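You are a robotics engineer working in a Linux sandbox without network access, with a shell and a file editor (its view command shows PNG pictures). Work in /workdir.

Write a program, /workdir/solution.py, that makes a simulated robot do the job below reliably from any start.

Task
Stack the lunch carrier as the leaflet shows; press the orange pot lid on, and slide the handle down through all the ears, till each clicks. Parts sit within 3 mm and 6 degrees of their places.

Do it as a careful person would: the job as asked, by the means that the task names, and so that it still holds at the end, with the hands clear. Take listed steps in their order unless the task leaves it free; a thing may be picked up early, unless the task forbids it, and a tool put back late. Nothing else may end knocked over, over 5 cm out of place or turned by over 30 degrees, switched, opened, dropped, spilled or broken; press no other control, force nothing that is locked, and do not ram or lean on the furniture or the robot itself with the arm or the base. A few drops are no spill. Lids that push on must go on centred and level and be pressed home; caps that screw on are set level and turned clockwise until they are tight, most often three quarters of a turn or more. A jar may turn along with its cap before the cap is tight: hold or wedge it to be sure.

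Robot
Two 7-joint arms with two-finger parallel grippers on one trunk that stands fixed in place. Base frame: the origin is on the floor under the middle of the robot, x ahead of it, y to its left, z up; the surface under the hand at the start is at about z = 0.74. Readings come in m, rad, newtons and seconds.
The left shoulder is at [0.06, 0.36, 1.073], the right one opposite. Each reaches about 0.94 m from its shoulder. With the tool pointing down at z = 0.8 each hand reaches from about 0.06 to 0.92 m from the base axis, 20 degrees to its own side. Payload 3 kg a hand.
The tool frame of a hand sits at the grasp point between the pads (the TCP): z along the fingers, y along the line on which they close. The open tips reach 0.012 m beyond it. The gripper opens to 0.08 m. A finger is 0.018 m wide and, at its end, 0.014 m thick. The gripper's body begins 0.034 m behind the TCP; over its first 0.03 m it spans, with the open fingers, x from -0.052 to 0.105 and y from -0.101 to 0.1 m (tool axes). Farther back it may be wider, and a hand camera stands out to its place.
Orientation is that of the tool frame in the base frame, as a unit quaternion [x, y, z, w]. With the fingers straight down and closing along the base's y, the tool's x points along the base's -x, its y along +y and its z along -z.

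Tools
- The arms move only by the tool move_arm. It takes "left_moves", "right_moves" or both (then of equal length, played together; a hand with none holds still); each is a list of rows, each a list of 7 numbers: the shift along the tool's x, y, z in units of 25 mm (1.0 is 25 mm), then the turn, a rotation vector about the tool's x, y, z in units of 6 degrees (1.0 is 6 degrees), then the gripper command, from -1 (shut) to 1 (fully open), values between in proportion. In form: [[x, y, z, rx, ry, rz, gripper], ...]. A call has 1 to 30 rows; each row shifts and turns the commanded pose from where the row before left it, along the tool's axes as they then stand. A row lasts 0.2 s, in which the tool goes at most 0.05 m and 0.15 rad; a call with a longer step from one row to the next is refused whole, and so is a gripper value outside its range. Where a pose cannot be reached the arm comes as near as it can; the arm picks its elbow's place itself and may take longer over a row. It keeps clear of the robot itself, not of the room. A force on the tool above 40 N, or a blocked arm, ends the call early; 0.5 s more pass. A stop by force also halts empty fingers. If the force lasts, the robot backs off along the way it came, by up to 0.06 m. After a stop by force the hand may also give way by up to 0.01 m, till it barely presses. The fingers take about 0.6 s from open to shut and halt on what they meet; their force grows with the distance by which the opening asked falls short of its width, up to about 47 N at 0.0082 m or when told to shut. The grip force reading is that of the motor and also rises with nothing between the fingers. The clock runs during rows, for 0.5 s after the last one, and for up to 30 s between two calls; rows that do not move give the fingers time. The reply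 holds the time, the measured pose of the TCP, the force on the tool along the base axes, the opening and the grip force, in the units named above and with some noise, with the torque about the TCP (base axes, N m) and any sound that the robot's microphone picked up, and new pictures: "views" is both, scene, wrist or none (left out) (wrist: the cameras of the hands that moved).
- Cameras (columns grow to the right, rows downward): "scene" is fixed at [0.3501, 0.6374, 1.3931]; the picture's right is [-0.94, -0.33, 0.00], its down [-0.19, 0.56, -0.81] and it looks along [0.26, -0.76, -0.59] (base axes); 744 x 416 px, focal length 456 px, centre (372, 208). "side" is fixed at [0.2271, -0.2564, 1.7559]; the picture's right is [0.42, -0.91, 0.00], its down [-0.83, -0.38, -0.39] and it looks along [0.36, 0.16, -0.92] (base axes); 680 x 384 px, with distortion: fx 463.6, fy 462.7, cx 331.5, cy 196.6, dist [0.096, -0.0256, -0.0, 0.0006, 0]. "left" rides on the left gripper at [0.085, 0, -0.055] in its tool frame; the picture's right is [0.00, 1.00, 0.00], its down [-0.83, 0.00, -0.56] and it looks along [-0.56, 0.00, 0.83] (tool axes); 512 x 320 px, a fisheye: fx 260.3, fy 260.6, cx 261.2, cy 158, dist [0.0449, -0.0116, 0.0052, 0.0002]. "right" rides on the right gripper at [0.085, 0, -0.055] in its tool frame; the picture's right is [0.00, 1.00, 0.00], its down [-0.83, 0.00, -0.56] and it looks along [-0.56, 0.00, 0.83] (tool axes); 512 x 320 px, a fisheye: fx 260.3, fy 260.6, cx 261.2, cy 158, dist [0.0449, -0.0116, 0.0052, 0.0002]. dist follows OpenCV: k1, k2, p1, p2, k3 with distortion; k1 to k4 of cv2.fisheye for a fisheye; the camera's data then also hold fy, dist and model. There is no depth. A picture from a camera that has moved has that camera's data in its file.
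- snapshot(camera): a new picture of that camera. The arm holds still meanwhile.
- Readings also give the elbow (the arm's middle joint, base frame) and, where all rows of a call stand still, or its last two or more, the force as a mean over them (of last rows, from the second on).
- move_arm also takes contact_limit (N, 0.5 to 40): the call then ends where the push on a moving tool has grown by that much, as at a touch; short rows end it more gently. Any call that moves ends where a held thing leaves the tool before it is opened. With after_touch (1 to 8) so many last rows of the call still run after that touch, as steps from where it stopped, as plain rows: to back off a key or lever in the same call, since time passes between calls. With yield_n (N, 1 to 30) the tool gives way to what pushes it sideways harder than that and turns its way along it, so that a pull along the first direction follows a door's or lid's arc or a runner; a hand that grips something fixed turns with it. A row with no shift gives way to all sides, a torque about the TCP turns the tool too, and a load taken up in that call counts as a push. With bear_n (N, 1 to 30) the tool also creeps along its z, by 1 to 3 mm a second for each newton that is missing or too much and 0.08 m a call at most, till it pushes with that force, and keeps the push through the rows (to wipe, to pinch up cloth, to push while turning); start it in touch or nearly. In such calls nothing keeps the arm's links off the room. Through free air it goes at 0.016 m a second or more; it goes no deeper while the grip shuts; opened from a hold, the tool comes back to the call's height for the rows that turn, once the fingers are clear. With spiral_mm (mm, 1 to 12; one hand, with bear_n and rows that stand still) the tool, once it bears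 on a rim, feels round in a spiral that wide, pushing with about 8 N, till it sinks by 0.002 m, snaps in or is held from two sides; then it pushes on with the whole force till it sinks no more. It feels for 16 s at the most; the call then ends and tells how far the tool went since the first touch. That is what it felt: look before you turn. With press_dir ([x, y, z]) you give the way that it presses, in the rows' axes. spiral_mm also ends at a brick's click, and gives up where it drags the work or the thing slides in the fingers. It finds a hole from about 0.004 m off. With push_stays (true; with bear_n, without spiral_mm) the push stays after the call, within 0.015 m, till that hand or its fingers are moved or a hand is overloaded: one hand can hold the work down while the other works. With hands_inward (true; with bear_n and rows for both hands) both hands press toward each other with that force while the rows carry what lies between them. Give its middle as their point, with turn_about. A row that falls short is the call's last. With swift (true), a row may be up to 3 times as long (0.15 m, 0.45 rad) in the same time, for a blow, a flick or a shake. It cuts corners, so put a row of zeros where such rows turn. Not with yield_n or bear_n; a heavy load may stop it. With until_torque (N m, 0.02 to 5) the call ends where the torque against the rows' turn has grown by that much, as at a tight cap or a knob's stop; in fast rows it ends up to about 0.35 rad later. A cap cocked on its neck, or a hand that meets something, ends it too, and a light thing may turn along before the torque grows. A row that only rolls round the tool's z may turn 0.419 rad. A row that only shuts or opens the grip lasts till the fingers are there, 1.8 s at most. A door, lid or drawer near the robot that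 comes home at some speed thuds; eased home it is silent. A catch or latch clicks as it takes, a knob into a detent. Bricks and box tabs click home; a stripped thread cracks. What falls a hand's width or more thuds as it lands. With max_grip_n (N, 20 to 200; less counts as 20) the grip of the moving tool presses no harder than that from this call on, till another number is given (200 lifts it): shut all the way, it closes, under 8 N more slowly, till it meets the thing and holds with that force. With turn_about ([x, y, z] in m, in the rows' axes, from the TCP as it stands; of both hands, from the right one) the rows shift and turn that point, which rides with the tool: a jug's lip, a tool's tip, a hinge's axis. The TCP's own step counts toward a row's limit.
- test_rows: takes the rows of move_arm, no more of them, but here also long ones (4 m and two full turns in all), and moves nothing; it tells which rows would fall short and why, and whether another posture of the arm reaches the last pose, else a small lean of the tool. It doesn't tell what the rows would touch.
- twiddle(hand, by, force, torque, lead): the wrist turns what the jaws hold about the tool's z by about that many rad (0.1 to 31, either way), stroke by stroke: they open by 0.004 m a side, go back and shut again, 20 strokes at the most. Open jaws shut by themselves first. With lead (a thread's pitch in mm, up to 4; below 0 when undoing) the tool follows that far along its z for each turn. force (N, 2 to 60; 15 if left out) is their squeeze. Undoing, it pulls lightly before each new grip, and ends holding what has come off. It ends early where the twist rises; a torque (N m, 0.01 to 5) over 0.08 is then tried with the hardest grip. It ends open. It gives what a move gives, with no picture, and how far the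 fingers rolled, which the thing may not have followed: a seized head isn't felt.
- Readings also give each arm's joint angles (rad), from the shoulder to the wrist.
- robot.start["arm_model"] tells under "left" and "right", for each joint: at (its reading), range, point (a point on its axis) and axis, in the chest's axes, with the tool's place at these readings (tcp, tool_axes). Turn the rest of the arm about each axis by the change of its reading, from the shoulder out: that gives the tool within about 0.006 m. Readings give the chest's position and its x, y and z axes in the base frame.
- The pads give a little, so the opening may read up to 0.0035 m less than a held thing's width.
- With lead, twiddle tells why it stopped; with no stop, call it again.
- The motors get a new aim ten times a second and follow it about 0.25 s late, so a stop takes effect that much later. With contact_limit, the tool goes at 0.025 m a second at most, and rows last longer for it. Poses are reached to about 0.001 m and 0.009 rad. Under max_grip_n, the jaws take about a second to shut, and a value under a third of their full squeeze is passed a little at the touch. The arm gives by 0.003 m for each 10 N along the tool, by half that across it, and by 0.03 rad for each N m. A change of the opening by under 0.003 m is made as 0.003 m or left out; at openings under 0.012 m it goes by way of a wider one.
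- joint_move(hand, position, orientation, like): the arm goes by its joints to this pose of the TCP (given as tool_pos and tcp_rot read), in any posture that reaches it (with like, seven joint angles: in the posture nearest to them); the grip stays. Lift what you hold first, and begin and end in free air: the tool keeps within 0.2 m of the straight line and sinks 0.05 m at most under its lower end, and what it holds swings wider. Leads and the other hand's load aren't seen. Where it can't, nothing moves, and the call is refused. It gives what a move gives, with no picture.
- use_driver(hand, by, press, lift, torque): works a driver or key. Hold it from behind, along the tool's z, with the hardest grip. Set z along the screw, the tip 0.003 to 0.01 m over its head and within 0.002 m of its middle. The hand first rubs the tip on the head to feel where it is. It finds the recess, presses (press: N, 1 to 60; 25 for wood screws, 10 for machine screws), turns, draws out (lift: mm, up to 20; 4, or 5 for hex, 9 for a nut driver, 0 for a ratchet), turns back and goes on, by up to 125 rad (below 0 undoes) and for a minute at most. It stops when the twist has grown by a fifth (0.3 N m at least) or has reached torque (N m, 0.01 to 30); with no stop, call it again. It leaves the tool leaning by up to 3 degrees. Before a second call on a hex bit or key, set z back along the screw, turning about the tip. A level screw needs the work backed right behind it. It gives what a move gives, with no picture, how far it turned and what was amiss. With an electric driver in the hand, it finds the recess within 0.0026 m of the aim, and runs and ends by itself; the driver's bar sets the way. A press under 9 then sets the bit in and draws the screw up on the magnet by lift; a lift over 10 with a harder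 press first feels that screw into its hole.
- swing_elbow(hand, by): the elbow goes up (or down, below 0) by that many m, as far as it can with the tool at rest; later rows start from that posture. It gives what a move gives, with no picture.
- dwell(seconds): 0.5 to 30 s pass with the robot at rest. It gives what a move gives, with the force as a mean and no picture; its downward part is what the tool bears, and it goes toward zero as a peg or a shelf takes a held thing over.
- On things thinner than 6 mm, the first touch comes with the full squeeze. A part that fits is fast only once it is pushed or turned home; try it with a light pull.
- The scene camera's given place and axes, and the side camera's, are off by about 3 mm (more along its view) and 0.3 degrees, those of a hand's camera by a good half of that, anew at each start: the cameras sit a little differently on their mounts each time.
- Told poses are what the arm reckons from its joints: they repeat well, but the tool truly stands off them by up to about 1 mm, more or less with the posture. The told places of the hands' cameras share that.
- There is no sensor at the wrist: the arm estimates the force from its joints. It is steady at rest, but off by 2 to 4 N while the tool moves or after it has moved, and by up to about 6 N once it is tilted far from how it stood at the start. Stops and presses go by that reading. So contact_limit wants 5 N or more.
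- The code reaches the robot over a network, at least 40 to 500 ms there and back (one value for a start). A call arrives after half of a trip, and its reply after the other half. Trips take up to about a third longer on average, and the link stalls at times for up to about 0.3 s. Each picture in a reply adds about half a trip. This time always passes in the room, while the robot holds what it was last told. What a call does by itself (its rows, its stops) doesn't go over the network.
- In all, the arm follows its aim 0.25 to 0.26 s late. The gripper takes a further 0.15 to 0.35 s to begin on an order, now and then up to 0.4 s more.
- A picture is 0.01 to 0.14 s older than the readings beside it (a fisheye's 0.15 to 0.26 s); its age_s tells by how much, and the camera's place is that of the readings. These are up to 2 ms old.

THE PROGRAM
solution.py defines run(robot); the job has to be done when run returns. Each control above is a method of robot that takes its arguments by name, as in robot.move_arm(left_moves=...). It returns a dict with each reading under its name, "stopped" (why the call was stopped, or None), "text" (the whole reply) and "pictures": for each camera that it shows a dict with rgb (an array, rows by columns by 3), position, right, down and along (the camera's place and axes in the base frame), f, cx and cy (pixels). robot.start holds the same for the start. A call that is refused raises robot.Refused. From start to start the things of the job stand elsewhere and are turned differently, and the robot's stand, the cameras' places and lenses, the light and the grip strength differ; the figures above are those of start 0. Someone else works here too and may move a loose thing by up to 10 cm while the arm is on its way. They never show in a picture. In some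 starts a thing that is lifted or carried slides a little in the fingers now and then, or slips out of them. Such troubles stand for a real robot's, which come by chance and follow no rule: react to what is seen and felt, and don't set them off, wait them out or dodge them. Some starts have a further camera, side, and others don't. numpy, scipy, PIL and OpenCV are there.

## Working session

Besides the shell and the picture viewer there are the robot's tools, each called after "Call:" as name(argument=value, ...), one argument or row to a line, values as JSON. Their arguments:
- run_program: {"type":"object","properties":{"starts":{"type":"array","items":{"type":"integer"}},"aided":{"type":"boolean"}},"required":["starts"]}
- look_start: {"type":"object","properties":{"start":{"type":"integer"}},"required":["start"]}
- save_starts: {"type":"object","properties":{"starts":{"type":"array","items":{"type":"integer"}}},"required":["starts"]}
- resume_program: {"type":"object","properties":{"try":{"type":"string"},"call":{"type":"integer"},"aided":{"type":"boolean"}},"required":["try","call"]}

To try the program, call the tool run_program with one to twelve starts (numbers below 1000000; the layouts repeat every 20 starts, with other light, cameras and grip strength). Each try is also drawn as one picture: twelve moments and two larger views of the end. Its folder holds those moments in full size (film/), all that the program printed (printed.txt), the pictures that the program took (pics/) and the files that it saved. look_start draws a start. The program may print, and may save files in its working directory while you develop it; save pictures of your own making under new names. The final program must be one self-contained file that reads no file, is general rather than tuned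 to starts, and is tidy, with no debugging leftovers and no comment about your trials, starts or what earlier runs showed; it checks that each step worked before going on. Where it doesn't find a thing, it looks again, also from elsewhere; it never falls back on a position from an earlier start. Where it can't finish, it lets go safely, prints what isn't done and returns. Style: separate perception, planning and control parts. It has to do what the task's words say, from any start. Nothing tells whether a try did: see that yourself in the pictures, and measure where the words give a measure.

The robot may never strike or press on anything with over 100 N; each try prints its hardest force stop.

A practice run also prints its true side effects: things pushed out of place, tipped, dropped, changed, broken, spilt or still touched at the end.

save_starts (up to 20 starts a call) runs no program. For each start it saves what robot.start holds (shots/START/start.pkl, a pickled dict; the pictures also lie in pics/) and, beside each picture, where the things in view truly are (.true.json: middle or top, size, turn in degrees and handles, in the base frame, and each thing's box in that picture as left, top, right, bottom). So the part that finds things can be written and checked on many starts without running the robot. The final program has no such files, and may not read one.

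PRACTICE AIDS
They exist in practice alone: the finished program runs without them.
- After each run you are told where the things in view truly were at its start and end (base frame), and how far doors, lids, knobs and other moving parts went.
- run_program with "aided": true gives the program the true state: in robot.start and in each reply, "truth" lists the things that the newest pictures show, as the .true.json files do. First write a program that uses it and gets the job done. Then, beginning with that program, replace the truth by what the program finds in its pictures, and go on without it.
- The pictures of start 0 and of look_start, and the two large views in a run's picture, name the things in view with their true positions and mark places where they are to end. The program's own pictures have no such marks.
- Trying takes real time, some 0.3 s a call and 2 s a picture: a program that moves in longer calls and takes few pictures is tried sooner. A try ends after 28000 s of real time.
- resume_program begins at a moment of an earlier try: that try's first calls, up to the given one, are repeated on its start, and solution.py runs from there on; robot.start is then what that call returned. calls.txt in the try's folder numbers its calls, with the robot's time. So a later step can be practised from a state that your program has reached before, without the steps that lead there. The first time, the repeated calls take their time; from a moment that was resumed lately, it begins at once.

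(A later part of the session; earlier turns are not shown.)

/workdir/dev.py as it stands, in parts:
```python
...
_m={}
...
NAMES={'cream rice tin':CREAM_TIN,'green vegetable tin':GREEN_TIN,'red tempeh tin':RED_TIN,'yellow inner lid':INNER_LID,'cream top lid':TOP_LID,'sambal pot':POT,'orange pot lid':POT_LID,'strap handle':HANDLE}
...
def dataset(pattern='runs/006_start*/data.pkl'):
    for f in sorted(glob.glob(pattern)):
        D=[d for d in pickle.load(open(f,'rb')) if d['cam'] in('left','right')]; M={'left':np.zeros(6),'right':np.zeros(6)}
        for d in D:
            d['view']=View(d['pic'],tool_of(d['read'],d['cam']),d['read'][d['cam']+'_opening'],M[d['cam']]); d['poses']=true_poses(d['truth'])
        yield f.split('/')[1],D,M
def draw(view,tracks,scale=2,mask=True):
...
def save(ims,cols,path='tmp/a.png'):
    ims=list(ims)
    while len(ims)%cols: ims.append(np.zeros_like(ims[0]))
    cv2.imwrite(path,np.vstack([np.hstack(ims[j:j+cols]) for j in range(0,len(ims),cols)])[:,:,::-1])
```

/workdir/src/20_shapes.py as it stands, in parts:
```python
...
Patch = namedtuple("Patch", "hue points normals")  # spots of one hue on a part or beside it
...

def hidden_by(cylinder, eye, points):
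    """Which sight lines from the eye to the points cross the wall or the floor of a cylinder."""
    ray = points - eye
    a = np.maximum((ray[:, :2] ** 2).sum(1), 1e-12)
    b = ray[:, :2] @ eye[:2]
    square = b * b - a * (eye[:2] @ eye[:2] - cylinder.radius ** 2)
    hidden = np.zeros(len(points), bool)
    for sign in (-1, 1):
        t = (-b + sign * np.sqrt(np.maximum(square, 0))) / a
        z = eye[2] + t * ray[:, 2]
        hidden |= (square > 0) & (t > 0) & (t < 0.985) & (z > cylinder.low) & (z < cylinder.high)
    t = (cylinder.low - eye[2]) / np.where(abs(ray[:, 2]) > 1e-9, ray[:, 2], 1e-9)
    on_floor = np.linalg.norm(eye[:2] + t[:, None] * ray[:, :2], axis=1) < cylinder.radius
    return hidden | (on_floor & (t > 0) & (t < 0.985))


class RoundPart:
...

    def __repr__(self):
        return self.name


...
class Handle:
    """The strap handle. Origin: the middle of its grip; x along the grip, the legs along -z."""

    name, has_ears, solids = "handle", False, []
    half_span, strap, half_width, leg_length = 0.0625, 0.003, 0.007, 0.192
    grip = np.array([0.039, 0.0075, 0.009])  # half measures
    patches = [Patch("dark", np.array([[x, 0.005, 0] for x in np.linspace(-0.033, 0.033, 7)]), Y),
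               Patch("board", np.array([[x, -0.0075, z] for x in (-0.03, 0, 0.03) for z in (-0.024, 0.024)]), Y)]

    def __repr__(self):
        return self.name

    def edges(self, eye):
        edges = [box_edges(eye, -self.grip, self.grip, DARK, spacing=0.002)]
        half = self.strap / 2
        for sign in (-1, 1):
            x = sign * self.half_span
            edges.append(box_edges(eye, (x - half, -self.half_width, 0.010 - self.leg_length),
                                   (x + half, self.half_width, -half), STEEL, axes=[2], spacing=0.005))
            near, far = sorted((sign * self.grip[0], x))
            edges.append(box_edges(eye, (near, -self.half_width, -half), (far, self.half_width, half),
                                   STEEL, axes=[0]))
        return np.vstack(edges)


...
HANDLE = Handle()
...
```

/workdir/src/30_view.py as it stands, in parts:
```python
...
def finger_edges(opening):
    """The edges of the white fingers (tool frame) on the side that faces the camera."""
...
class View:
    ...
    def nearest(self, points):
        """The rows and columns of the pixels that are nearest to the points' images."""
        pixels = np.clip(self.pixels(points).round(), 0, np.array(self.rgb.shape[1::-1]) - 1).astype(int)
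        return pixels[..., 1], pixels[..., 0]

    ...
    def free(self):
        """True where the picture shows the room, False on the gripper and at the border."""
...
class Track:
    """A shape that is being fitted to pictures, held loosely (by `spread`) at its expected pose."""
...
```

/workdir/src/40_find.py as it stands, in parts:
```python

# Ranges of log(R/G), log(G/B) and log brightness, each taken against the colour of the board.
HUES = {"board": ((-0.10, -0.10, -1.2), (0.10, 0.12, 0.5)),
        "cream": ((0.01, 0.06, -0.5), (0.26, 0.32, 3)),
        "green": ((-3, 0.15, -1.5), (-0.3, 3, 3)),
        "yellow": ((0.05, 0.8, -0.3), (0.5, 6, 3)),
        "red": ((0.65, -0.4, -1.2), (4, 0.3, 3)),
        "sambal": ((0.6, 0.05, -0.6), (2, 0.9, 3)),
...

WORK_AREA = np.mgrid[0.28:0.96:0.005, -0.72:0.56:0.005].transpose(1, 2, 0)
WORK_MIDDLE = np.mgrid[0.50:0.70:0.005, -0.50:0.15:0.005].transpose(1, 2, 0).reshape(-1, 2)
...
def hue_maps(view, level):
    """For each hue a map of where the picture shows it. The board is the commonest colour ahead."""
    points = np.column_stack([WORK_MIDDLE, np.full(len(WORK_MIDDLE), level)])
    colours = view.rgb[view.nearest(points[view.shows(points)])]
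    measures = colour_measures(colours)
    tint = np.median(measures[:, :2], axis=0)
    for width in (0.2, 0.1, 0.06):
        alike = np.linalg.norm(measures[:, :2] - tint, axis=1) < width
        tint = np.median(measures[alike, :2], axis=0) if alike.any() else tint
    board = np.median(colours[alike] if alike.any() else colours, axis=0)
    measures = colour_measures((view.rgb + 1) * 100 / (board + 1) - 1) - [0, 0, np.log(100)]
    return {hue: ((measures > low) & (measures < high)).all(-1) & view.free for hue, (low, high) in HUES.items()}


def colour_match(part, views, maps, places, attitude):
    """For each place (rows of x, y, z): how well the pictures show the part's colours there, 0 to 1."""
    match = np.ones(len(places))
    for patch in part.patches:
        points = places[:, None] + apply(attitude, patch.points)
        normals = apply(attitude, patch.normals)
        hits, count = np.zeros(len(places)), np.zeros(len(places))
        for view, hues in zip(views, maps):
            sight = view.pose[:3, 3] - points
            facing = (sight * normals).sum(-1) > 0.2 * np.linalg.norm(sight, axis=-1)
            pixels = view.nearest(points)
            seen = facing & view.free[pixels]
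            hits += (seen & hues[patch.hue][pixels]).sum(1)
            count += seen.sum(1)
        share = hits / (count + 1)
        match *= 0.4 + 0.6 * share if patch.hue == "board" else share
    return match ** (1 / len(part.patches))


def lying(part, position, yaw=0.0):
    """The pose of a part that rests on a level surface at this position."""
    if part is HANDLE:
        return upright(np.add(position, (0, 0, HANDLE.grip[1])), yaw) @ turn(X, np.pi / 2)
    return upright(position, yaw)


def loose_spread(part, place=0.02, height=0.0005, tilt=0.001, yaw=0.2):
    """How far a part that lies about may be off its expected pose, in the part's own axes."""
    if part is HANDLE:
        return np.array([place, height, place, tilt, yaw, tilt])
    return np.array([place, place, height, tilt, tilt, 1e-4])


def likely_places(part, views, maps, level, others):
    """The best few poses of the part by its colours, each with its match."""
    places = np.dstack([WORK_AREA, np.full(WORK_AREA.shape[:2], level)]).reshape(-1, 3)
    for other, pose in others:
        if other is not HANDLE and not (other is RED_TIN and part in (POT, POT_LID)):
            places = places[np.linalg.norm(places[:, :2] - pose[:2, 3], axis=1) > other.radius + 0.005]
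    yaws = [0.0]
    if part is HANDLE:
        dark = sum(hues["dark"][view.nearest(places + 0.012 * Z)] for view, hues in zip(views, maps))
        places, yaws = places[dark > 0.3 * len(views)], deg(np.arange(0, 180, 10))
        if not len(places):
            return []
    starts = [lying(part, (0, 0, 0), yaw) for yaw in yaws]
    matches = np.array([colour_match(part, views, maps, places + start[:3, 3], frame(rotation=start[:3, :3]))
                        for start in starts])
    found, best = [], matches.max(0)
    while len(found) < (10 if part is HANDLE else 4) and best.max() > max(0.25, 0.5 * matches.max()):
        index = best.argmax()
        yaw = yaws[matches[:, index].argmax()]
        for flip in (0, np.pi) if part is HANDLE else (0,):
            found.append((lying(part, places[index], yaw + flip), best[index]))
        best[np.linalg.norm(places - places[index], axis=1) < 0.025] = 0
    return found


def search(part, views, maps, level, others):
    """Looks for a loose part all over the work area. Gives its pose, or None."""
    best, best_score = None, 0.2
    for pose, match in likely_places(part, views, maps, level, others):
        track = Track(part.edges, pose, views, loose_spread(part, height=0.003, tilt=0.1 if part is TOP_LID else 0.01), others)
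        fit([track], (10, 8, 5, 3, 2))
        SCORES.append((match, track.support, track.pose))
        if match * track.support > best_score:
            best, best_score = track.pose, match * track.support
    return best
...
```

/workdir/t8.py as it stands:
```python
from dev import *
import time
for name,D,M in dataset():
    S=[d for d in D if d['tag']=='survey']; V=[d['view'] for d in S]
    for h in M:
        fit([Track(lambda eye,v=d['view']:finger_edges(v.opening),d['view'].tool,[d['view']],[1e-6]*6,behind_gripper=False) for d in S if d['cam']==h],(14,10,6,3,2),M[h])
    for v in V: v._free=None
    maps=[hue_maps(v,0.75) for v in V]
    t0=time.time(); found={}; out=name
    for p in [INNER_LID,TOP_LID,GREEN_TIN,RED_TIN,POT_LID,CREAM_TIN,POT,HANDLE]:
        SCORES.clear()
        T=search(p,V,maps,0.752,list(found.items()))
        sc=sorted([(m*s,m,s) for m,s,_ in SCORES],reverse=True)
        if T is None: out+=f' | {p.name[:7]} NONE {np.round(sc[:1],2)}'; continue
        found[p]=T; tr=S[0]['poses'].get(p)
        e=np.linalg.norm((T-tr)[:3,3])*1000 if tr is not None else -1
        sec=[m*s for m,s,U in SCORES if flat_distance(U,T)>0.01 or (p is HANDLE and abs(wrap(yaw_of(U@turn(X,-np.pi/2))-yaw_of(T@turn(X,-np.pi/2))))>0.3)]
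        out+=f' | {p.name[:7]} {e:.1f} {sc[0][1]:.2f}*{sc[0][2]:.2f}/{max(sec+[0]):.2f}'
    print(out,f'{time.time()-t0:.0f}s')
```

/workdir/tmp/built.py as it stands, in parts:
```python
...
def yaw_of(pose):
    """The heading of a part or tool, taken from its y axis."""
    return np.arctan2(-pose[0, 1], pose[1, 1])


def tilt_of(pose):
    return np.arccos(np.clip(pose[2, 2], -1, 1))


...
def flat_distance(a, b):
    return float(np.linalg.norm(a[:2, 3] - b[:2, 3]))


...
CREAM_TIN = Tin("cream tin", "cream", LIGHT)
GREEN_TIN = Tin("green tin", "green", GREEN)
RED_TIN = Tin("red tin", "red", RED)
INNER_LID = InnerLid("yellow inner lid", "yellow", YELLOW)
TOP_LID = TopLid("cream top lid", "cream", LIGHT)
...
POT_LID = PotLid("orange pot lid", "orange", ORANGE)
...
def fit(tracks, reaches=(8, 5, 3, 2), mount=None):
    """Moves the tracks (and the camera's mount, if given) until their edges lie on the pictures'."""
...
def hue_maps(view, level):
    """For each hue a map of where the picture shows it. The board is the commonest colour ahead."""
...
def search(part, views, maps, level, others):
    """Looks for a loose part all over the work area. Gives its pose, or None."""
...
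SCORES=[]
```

View /workdir/tmp/a.png

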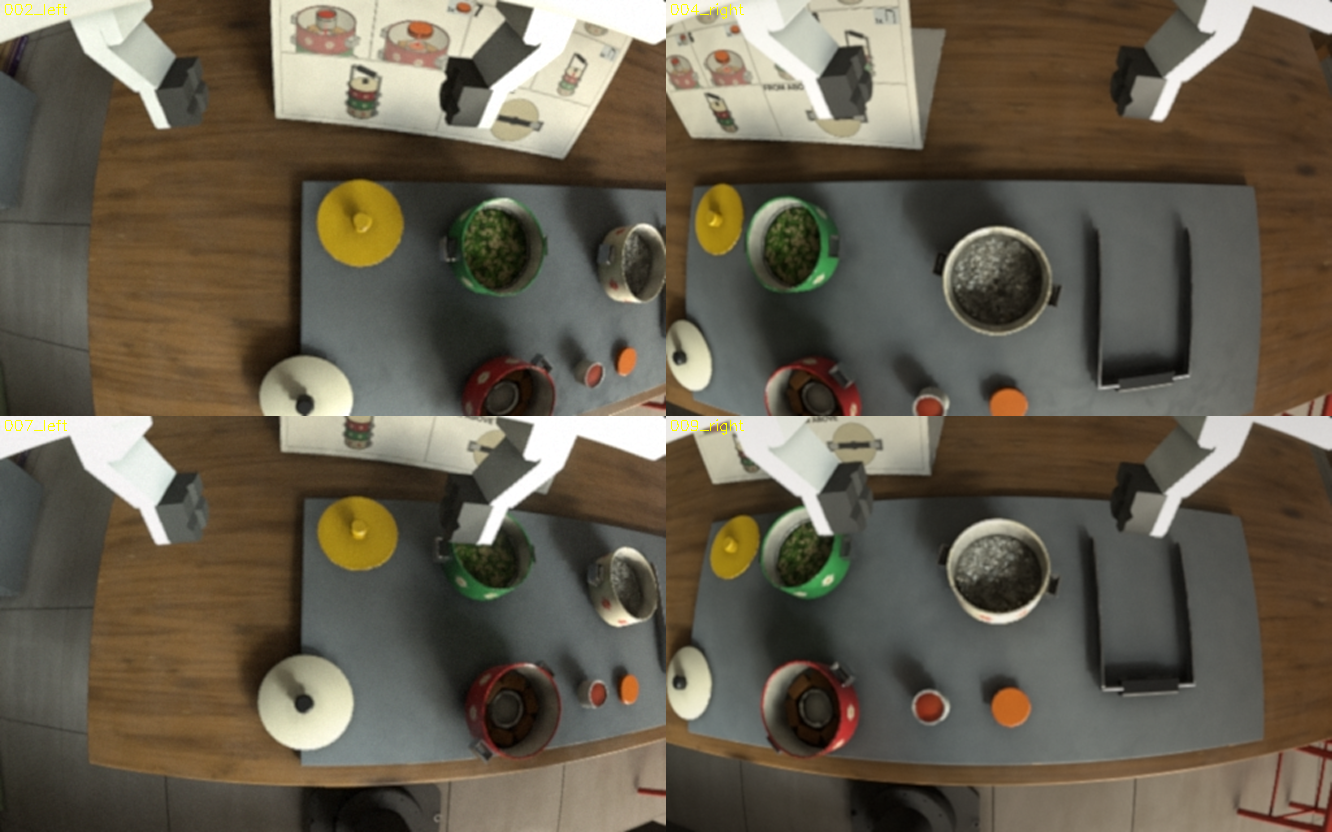

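```bash
cd /workdir && python - <<'E'
s=open('src/20_shapes.py').read()
a=s.index('    patches = [Patch("dark", np.array([[x, 0.005'); b=s.index('    def __repr__',a)
s=s[:a]+'''    patches = [row_patch("dark", (-0.033, 0.005, 0), (0.033, 0.005, 0)),
               row_patch("strip", (half_span, 0.002, -0.02), (half_span, 0.002, -0.18)),
               row_patch("strip", (-half_span, 0.002, -0.02), (-half_span, 0.002, -0.18)),
               row_patch("board", (0, -0.0075, -0.03), (0, -0.0075, -0.18))]

'''+s[b:]
s=s.replace('''def hidden_by(''','''def row_patch(hue, start, end, count=9):
    """Spots on a line, on a face that looks along y."""
    return Patch(hue, np.linspace(start, end, count), np.tile(Y, (count, 1)))


def hidden_by(''')
open('src/20_shapes.py','w').write(s)
s=open('src/40_find.py').read()
s=s.replace('''    return {hue: ((measures > low) & (measures < high)).all(-1) & view.free for hue, (low, high) in HUES.items()}''','''    maps = {hue: ((measures > low) & (measures < high)).all(-1) for hue, (low, high) in HUES.items()}
    brightness = np.clip(60 * measures[..., 2] + 128, 0, 255).astype(np.uint8)
    maps["strip"] = cv2.dilate(cv2.absdiff(brightness, cv2.medianBlur(brightness, 21)), np.ones((3, 3))) > 12
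    return maps''')
s=s.replace('''    """For each hue a map of where the picture shows it. The board is the commonest colour ahead."""''','''    """For each hue, and for narrow strips, a map of where the picture shows it.

    The board is the commonest colour in the middle of the work area.
    """''')
a=s.index('def colour_match'); b=s.index('def lying')
s=s[:a]+'''def patch_share(patch, poses, views, maps):
    """For each of many poses of a part: the share of the patch's visible spots that show its hue."""
    turns = poses[:, :3, :3].transpose(0, 2, 1)
    points, normals = patch.points @ turns + poses[:, None, :3, 3], patch.normals @ turns
    hits, count = np.zeros(len(poses)), np.zeros(len(poses))
    for view, hues in zip(views, maps):
        sight, pixels = view.pose[:3, 3] - points, view.nearest(points)
        seen = view.free[pixels] & ((sight * normals).sum(-1) > 0.2 * np.linalg.norm(sight, axis=-1))
        hits += (seen & hues[patch.hue][pixels]).sum(1)
        count += seen.sum(1)
    return hits / (count + 1)


'''+s[b:]
a=s.index('def likely_places'); b=s.index('def search')
s=s[:a]+'''def likely_poses(part, views, maps, level, others):
    """The best few poses of the part by its colours, each with its match from 0 to 1."""
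    places = np.column_stack([WORK_AREA, np.full(len(WORK_AREA), level)])
    for other, pose in others:
        if other is not HANDLE:
            places = places[np.linalg.norm(places[:, :2] - pose[:2, 3], axis=1) > other.radius]
    yaws = [0.0]
    if part is HANDLE:
        darkness = np.mean([hues["dark"][view.nearest(places + 0.012 * Z)] for view, hues in zip(views, maps)], 0)
        places, yaws = places[darkness > 0.3], deg(np.arange(0, 360, 3))
    found = []
    for yaw in yaws:
        poses, match = np.tile(lying(part, (0, 0, 0), yaw), (len(places), 1, 1)), np.ones(len(places))
        poses[:, :3, 3] += places
        for patch in part.patches:
            share = patch_share(patch, poses, views, maps)
            poses, match = poses[share > 0.15], (match * share)[share > 0.15]
        found += zip(poses, match ** (1 / len(part.patches)))
    best = []
    for pose, match in sorted(found, key=lambda pair: -pair[1]):
        if len(best) < 8 and all(flat_distance(pose, other) > 0.02 for other, _ in best):
            best.append((pose, match))
    return best


'''+s[b:]
s=s.replace('likely_places','likely_poses').replace("0.56:0.005].transpose(1, 2, 0)","0.56:0.005].transpose(1, 2, 0).reshape(-1, 2)")
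open('src/40_find.py','w').write(s)
E
python t8.py
```

```text
006_start20 | yellow  1.9 0.85*0.99/0.00 | cream t 1.2 0.88*0.99/0.21 | green t 0.4 0.68*0.68/0.05 | red tin 0.3 0.78*0.73/0.04 | orange  2.4 0.76*0.80/0.00 | cream t 0.6 0.89*0.86/0.20 | sambal  0.4 0.94*0.89/0.12 | handle 4.2 0.92*0.64/0.24 9s
006_start21 | yellow  1.8 0.85*0.84/0.09 | cream t 1.8 0.85*0.99/0.20 | green t 1.2 0.82*0.72/0.03 | red tin 1.5 0.81*0.74/0.03 | orange  2.3 0.91*0.81/0.00 | cream t 1.8 0.93*0.93/0.13 | sambal  1.3 0.94*0.92/0.19 | handle 3.1 0.97*0.66/0.52 10s
006_start22 | yellow  1.9 0.92*0.99/0.04 | cream t 1.6 0.76*0.97/0.29 | green t 1.8 0.73*0.64/0.03 | red tin 1.1 0.78*0.70/0.04 | orange  2.6 0.88*0.65/0.00 | cream t 0.9 0.85*0.90/0.10 | sambal  0.7 0.92*0.87/0.12 | handle 9.7 0.91*0.51/0.42 11s
006_start23 | yellow  2.0 0.90*0.96/0.00 | cream t -1.0 0.74*0.97/0.20 | green t 1.1 0.70*0.69/0.04 | red tin 1.9 0.71*0.70/0.03 | orange  2.8 0.84*0.73/0.05 | cream t 1.5 0.79*0.88/0.19 | sambal  2.2 0.90*0.81/0.13 | handle 4.0 0.96*0.55/0.46 11s
006_start24 | yellow  3.6 0.74*0.75/0.07 | cream t 1.6 0.83*0.99/0.31 | green t 4.7 0.80*0.58/0.08 | red tin 3.4 0.81*0.55/0.03 | orange  2.5 0.94*0.72/0.00 | cream t 4.6 0.87*0.76/0.20 | sambal  3.7 0.94*0.73/0.07 | handle 3.6 0.87*0.61/0.49 14s
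006_start25 | yellow  1.4 0.80*0.84/0.00 | cream t 1.3 0.89*0.99/0.21 | green t 2.0 0.55*0.65/0.05 | red tin 1.0 0.76*0.65/0.03 | orange  2.0 0.87*0.87/0.00 | cream t 2.1 0.84*0.89/0.08 | sambal  2.2 0.94*0.91/0.11 | handle 3.4 0.92*0.57/0.40 22s
006_start26 | yellow  1.1 0.90*0.97/0.00 | cream t 1.2 0.88*0.98/0.28 | green t 1.4 0.69*0.68/0.03 | red tin 0.8 0.75*0.70/0.03 | orange  3.4 0.82*0.81/0.05 | cream t 1.2 0.93*0.92/0.07 | sambal  0.9 0.92*0.83/0.10 | handle 3.5 0.96*0.65/0.46 14s
006_start27 | yellow  1.0 0.90*0.87/0.03 | cream t 0.5 0.79*0.99/0.24 | green t 2.8 0.72*0.53/0.03 | red tin 2.9 0.70*0.57/0.07 | orange  5.5 0.86*0.68/0.00 | cream t 4.0 0.88*0.88/0.16 | sambal  5.5 0.91*0.71/0.07 | handle 2.1 0.97*0.62/0.44 12s
006_start28 | yellow  1.4 0.85*0.74/0.07 | cream t 1.7 0.89*0.94/0.22 | green t 4.2 0.82*0.65/0.11 | red tin 4.5 0.84*0.71/0.03 | orange  3.4 0.91*0.75/0.00 | cream t 1.5 0.92*0.94/0.21 | sambal  3.6 0.82*0.88/0.11 | handle 1.3 0.97*0.58/0.38 11s
006_start29 | yellow  1.7 0.81*0.99/0.04 | cream t 0.9 0.84*0.98/0.07 | green t 2.9 0.66*0.62/0.02 | red tin 1.5 0.64*0.71/0.04 | orange  2.6 0.83*0.68/0.00 | cream t 3.0 0.78*0.88/0.19 | sambal  2.3 0.87*0.72/0.09 | handle 1.7 0.94*0.56/0.49 15s
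006_start32 | yellow  2.9 0.87*0.83/0.04 | cream t 3.6 0.81*0.86/0.19 | green t 2.8 0.68*0.54/0.02 | red tin 1.8 0.61*0.50/0.03 | orange  5.4 0.68*0.60/0.04 | cream t 2.2 0.81*0.72/0.17 | sambal  1.7 0.86*0.62/0.08 | handle 4.4 0.91*0.59/0.49 14s
006_start34 | yellow  5.1 0.82*0.98/0.03 | cream t NONE [[0.06 0.88 0.07]] | green t 5.4 0.67*0.60/0.03 | red tin 3.1 0.79*0.67/0.04 | orange  0.8 0.77*0.81/0.00 | cream t 3.8 0.93*0.86/0.07 | sambal  2.8 0.91*0.74/0.13 | handle 3.8 0.95*0.57/0.30 12s
```

```bash
cd /workdir && cat > t9.py <<'E'
from dev import *
for name,D,M in dataset('runs/006_start34/data.pkl'):
    S=[d for d in D if d['tag']=='survey']; V=[d['view'] for d in S]
    for h in M:
        fit([Track(lambda eye,v=d['view']:finger_edges(v.opening),d['view'].tool,[d['view']],[1e-6]*6,behind_gripper=False) for d in S if d['cam']==h],(14,10,6,3,2),M[h])
    print(M)
    for v in V: v._free=None
    maps=[hue_maps(v,0.75) for v in V]
    print(S[0]['truth']['cream top lid'])
    for T,m in likely_poses(TOP_LID,V,maps,0.752,[]): print(T[:3,3]*1000,m)
    search(TOP_LID,V,maps,0.752,[])
    for m,s,T in SCORES: print(m,s,T[:3,3]*1000,np.degrees(tilt_of(T)))
    save([draw(v,[Track(TOP_LID.edges,SCORES[0][2],[],np.ones(6))],1.3) for v in V],2)
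E
python t9.py
```

```text
{'left': array([-0., -0., -0., -0., -0., -0.]), 'right': array([-0.,  0., -0., -0., -0., -0.])}
{'name': 'cream top lid', 'centre': [0.518, 0.179, 0.768], 'size': [0.11, 0.11, 0.033], 'yaw': -67.0, 'tilt': 0, 'foot_top_z': [0.752, 0.785]}
[320. 430. 752.] 0.8872444110871203
[310. 460. 752.] 0.8838643709443411
[350. 435. 752.] 0.8767069854087045
[335. 450. 752.] 0.8714726799411402
[290. 475. 752.] 0.8706589409674805
[310. 480. 752.] 0.8641793803937613
[345. 540. 752.] 0.8520493943301786
[310. 535. 752.] 0.8288314707801677
0.8872444110871203 0.07016726417675481 [315.66 442.13 752.15] 0.7956468398070486
0.8838643709443411 0.07113434348555428 [314.41 442.77 751.63] 0.24888864449125447
0.8767069854087045 0.04782921729128977 [346.86 443.29 752.15] 0.1990881748013278
0.8714726799411402 0.06886780919625983 [321.1  440.63 751.8 ] 1.6798588354357993
0.8706589409674805 0.045326723406832393 [279.78 486.98 752.38] 0.6277021407360042
0.8641793803937613 0.02498693359127041 [302.56 472.92 751.95] 0.4487175837004124
0.8520493943301786 0.04178427056587658 [345.49 556.74 752.4 ] 1.5189808870241557
0.8288314707801677 0.056186312857589425 [293.6  529.19 752.1 ] 0.9947727018914755
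```

View /workdir/tmp/a.png

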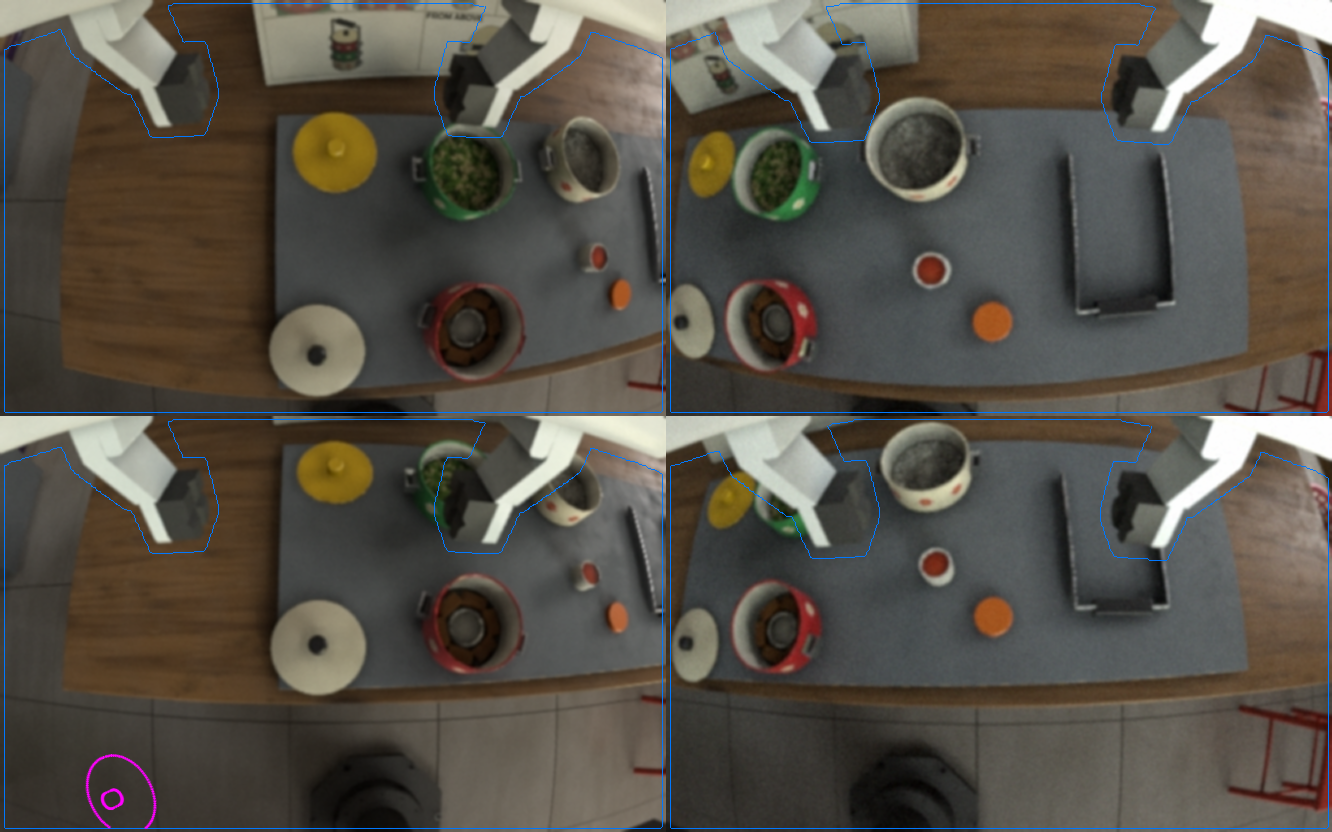

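```bash
cd /workdir && python - <<'E'
s=open('src/40_find.py').read()
s=s.replace('''    brightness = np.clip''','''    maps["cream"] &= ~maps["dark"]
    maps["board"] &= ~maps["cream"]
    brightness = np.clip''')
s=s.replace('''# Ranges of log(R/G)''','''def calibrate(views):
    """Corrects the mount of the views' camera so that the fingers show where they are."""
    tracks = [Track(lambda eye, view=view: finger_edges(view.opening), view.tool, [view], np.full(6, 1e-6),
                    behind_gripper=False) for view in views]
    fit(tracks, (14, 10, 6, 3, 2), views[0].mount)
    return min(track.support for track in tracks)


# Ranges of log(R/G)''')
open('src/40_find.py','w').write(s)
E
cat > t10.py <<'E'
from dev import *
import dev
DS=list(dataset())
for pri in ([0.003]*3+[0.005]*3,[0.001]*3+[0.002]*3,[0.0005]*3+[0.001]*3,[0.0003]*3+[0.0005]*3):
    dev._m['MOUNT_SPREAD']=np.array(pri); E={};sup=[]
    for name,D,M in DS:
        for h in M:
            M[h][:]=0; sup.append(calibrate([d['view'] for d in D if d['tag']=='survey' and d['cam']==h]))
        for d in D:
            v=d['view']; v._free=None
            for p,T in d['poses'].items():
                if not((d['tag']=='survey' and p is INNER_LID and d['cam']=='left') or (d['tag']=='survey' and p is POT_LID and d['cam']=='right') or NAMES.get(d['tag']) is p) : continue
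                if name in('006_start22','006_start28') and p in (CREAM_TIN,GREEN_TIN): continue
                t=Track(p.edges,T,[v],loose_spread(p,height=0.0001 if d['tag']=='survey' else 0.005),[(q,U) for q,U in d['poses'].items() if q is not p]); fit([t],(8,5,3,2))
                E.setdefault('survey' if d['tag']=='survey' else p.name,[]).append(np.r_[v.tool[:3,:3].T@(t.pose-T)[:3,3]*1000*[1,1,-1] if d['tag']!='survey' else (t.pose-T)[:3,3]*1000,t.support,t.share])
    print(pri,min(sup))
    for k,e in E.items(): print(f'  {k:18s}',np.mean(e,0),np.std(e,0),np.min(e,0)[3:])
E
python t10.py
```

```text
[0.003, 0.003, 0.003, 0.005, 0.005, 0.005] 0.28275740998081206
  survey             [-0.77 -0.27 -0.    0.96  0.93] [1.65 1.22 0.   0.15 0.19] [0.   0.11]
  handle             [-1.36  0.06  0.59  0.61  1.  ] [0.91 0.73 2.5  0.09 0.  ] [0.51 1.  ]
  orange pot lid     [-0.38 -0.13 -2.02  0.97  1.  ] [0.62 0.82 0.69 0.02 0.  ] [0.94 1.  ]
  sambal pot         [ 0.19  0.09 -0.33  0.97  1.  ] [0.43 0.79 0.6  0.01 0.  ] [0.95 1.  ]
  cream tin          [ 0.94 -0.62  0.14  0.91  0.99] [0.95 0.9  0.58 0.03 0.01] [0.87 0.96]
  red tin            [ 0.28 -0.77 -1.12  0.74  0.97] [0.88 1.21 0.85 0.03 0.03] [0.7  0.92]
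  green tin          [ 0.35 -0.33 -0.55  0.72  0.96] [1.57 1.03 0.62 0.04 0.03] [0.66 0.93]
  yellow inner lid   [0.42 0.04 0.61 0.99 1.  ] [0.38 0.84 0.52 0.   0.  ] [0.98 1.  ]
  cream top lid      [ 0.46  0.05 -0.45  0.98  1.  ] [0.54 0.77 0.57 0.02 0.  ] [0.95 1.  ]
[0.001, 0.001, 0.001, 0.002, 0.002, 0.002] 0.17065385677172168
  survey             [-1.51 -0.35 -0.    0.95  0.92] [1.57 0.91 0.   0.16 0.2 ] [0. 0.]
  handle             [-1.48 -0.1  -0.29  0.63  1.  ] [0.83 0.72 1.21 0.08 0.  ] [0.5 1. ]
  orange pot lid     [-0.47 -0.11 -2.4   0.96  1.  ] [0.67 0.53 0.52 0.02 0.  ] [0.92 1.  ]
  sambal pot         [ 0.12  0.12 -0.68  0.97  1.  ] [0.56 0.65 0.5  0.01 0.  ] [0.95 1.  ]
  cream tin          [ 0.87 -0.46 -0.15  0.92  0.99] [0.96 0.8  0.5  0.02 0.01] [0.88 0.96]
  red tin            [ 0.45 -0.85 -1.22  0.73  0.97] [0.89 1.14 0.83 0.03 0.03] [0.69 0.92]
  green tin          [ 0.49 -0.36 -0.58  0.71  0.97] [1.56 0.9  0.59 0.02 0.03] [0.67 0.93]
  yellow inner lid   [ 0.61 -0.03  0.46  0.99  1.  ] [0.33 0.9  0.5  0.01 0.  ] [0.97 1.  ]
  cream top lid      [ 0.67 -0.03 -0.58  0.98  1.  ] [0.5  0.84 0.44 0.01 0.  ] [0.96 1.  ]
[0.0005, 0.0005, 0.0005, 0.001, 0.001, 0.001] 0.20393050896678347
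  survey             [-1.6  -0.46 -0.    0.95  0.93] [1.53 0.97 0.   0.16 0.2 ] [0. 0.]
  handle             [-1.56 -0.15 -0.57  0.63  1.  ] [0.84 0.74 1.3  0.08 0.  ] [0.49 1.  ]
  orange pot lid     [-0.56 -0.14 -2.68  0.97  1.  ] [0.73 0.45 0.73 0.02 0.  ] [0.92 1.  ]
  sambal pot         [ 0.03  0.09 -0.97  0.97  1.  ] [0.64 0.6  0.79 0.01 0.  ] [0.95 1.  ]
  cream tin          [ 0.77 -0.45 -0.43  0.92  0.99] [0.98 0.75 0.59 0.02 0.01] [0.88 0.97]
  red tin            [ 0.51 -0.88 -1.25  0.73  0.97] [0.87 1.09 0.97 0.02 0.03] [0.7  0.92]
  green tin          [ 0.53 -0.34 -0.55  0.71  0.96] [1.61 0.82 0.72 0.03 0.03] [0.66 0.93]
  yellow inner lid   [ 0.68 -0.05  0.54  0.99  1.  ] [0.37 0.99 0.73 0.   0.  ] [0.98 1.  ]
  cream top lid      [ 0.76 -0.08 -0.48  0.98  1.  ] [0.55 0.93 0.64 0.01 0.  ] [0.96 1.  ]
[0.0003, 0.0003, 0.0003, 0.0005, 0.0005, 0.0005] 0.3295114922130112
  survey             [-1.63 -0.48 -0.    0.95  0.93] [1.53 1.   0.   0.17 0.2 ] [0. 0.]
  handle             [-1.54 -0.07 -0.42  0.63  1.  ] [0.79 0.76 1.64 0.08 0.  ] [0.49 1.  ]
  orange pot lid     [-0.55 -0.18 -2.91  0.97  1.  ] [0.67 0.53 1.13 0.02 0.  ] [0.94 1.  ]
  sambal pot         [ 0.04  0.05 -1.18  0.97  1.  ] [0.67 0.64 1.21 0.01 0.  ] [0.95 1.  ]
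  cream tin          [ 0.74 -0.48 -0.72  0.92  0.99] [0.91 0.76 0.85 0.02 0.01] [0.88 0.97]
  red tin            [ 0.6  -0.96 -1.16  0.73  0.97] [0.93 1.09 1.35 0.02 0.03] [0.7  0.92]
  green tin          [ 0.57 -0.38 -0.43  0.72  0.96] [1.7  0.78 1.29 0.03 0.03] [0.68 0.93]
  yellow inner lid   [ 0.79 -0.12  0.74  0.99  1.  ] [0.6  1.05 1.31 0.01 0.  ] [0.97 1.  ]
  cream top lid      [ 0.87 -0.16 -0.25  0.98  1.  ] [0.79 1.01 1.23 0.01 0.  ] [0.96 1.  ]
```

```bash
cd /workdir && cat > t11.py <<'E'
from dev import *
import dev
dev._m['MOUNT_SPREAD']=np.array([0.001]*3+[0.002]*3); ims=[]
for name,D,M in dataset():
    for h in M:
        V=[d['view'] for d in D if d['tag']=='survey' and d['cam']==h]
        s=calibrate(V); print(name,h,round(s,2),M[h]*1000,[v.opening for v in V])
        if s<0.6: 
            ims+=[draw(v,[Track(lambda eye:finger_edges(v.opening),v.tool,[],np.ones(6),behind_gripper=False)],2.6,False)[:400] for v in V]
    for d in D:
        v=d['view']; v._free=None; p=NAMES.get(d['tag'])
        if p in (GREEN_TIN,RED_TIN,CREAM_TIN):
            T=d['poses'][p];t=Track(p.edges,T,[v],loose_spread(p,height=0.005),[(q,U) for q,U in d['poses'].items() if q is not p]); fit([t],(8,5,3,2))
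            print('     ',p,round(np.degrees(yaw_of(v.tool))),(t.pose-T)[:3,3]*1000)
if ims: save(ims[:3],1)
E
python t11.py
```

```text
006_start20 left 0.67 [-0.47 -1.83  0.03  0.19 -0.78 -1.87] [0.08, 0.08]
006_start20 right 0.78 [-0.23  0.12  0.27 -0.25  0.31  1.29] [0.08, 0.08]
      cream tin 72 [ 2.05  0.3  -0.28]
      cream tin 2 [ 0.38  0.82 -0.63]
      red tin 86 [ 2.51  0.7  -2.74]
      green tin -90 [ 0.49  2.45 -1.75]
006_start21 left 0.82 [ 1.7  -0.07  0.08 -0.32  1.06 -0.03] [0.08, 0.08]
006_start21 right 0.56 [-0.34  1.45 -1.49 -0.85  0.21  0.6 ] [0.08, 0.08]
      cream tin -10 [-0.48  0.23 -0.16]
      cream tin 60 [-0.86 -1.24 -0.07]
      red tin 85 [-1.38 -0.96 -2.13]
      green tin -90 [ 0.32 -2.33 -1.25]
006_start22 left 0.54 [ 0.24 -1.23  1.33  0.21  0.49  1.04] [0.08, 0.08]
006_start22 right 0.67 [ 0.57  0.09  2.17 -0.11  0.98  1.24] [0.08, 0.08]
      cream tin 84 [-0.52 -1.04  0.3 ]
      cream tin 14 [-0.42 -0.29  0.49]
      red tin 13 [-1.09  0.34 -1.28]
      green tin 89 [-1.77 -1.72 -0.82]
006_start23 left 0.77 [-1.49  1.38 -0.12 -0.79 -0.93 -0.52] [0.08, 0.08]
006_start23 right 0.32 [-0.68 -0.29 -1.38 -0.33 -0.15  0.85] [0.08, 0.08]
      cream tin -90 [-0.44  0.79  0.36]
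      cream tin -20 [-0.61  0.04  0.2 ]
      red tin -87 [-2.09  0.84 -0.25]
      green tin -90 [-1.88  1.03 -0.46]
006_start24 left 0.92 [ 1.09  0.09 -0.77 -0.25 -0.09 -1.76] [0.08, 0.08]
006_start24 right 0.5 [ 0.88  0.8  -2.4  -0.48  0.11 -1.02] [0.08, 0.08]
      cream tin -87 [-1.08 -0.5  -0.21]
      cream tin -17 [-0.54 -0.89 -0.45]
      red tin 9 [-1.68 -1.11 -0.45]
      green tin -90 [-0.49 -0.94  0.45]
006_start25 left 0.47 [ 1.05  0.88  1.08 -0.31  0.92  1.21] [0.08, 0.08]
006_start25 right 0.91 [-0.36 -0.19  0.36 -0.03 -0.43 -0.79] [0.08, 0.08]
      cream tin -89 [-1.71 -0.58 -0.11]
      cream tin -19 [-1.49 -0.57 -0.44]
      red tin -89 [-0.3  -1.1  -0.11]
      green tin -89 [-0.11 -0.47 -0.38]
006_start26 left 0.68 [-0.16  1.24  0.6  -0.73 -0.36 -1.09] [0.0801, 0.0801]
006_start26 right 0.7 [-0.74  1.29 -0.44 -0.47  0.04  1.56] [0.0801, 0.0801]
      cream tin -81 [-1.4  -0.37 -0.26]
      cream tin -11 [-0.81 -0.32 -0.05]
      red tin -89 [-0.06 -0.94 -1.58]
      green tin -89 [-0.43 -0.43 -0.85]
006_start27 left 0.59 [ 0.82 -1.07  3.33  0.32  0.72  0.89] [0.0801, 0.0801]
006_start27 right 0.6 [ 0.3  -1.98 -0.97  0.71  0.43  0.01] [0.0801, 0.0801]
      cream tin -63 [-0.46  1.88 -0.54]
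      cream tin 7 [-2.23  0.39 -1.18]
      red tin 8 [-0.39 -1.94 -1.01]
      green tin -90 [0.72 1.32 0.07]
006_start28 left 0.67 [ 0.7  -0.84  1.92 -0.05  1.44  2.1 ] [0.0802, 0.0802]
006_start28 right 0.17 [ 0.02  1.01 -1.67 -0.47 -0.25 -0.45] [0.0802, 0.0802]
      cream tin -6 [-0.45 -0.07 -0.02]
      cream tin 64 [ 0.56 -0.9  -0.13]
      red tin 7 [-0.55 -0.89 -1.12]
      green tin 89 [ 2.02 -1.42 -3.11]
006_start29 left 0.92 [-1.3  -0.3  -2.75 -0.19 -0.83 -0.46] [0.08, 0.08]
006_start29 right 0.63 [-0.21 -2.51 -0.39  0.49 -0.42 -0.07] [0.08, 0.08]
      cream tin 75 [-0.83 -1.33 -0.52]
      cream tin 4 [-2.03 -0.56 -0.09]
      red tin -45 [-1.77 -0.22 -0.7 ]
      green tin -90 [-2.12 -0.39 -0.47]
006_start32 left 0.81 [ 1.48 -1.36  0.7   0.14  1.04  0.03] [0.0801, 0.0801]
006_start32 right 0.71 [-0.74 -1.07 -0.51 -0.03 -0.08  0.67] [0.0801, 0.0801]
      cream tin 4 [-1.6   0.19 -0.1 ]
      cream tin -66 [-1.04  1.99 -0.48]
      red tin -26 [-0.67  0.38 -0.79]
      green tin -90 [-0.24  2.12 -0.68]
006_start34 left 0.93 [-0.41 -1.39 -1.68  0.13 -0.6  -0.86] [0.0801, 0.0801]
006_start34 right 0.62 [-1.03  1.31 -0.13 -0.79 -1.18 -1.65] [0.0801, 0.0801]
      cream tin -88 [-1.55  1.43  1.19]
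      cream tin -18 [-1.57 -0.35  0.86]
      red tin 70 [ 1.99 -1.05 -2.5 ]
      green tin -89 [ 0.14  2.58 -0.41]
```

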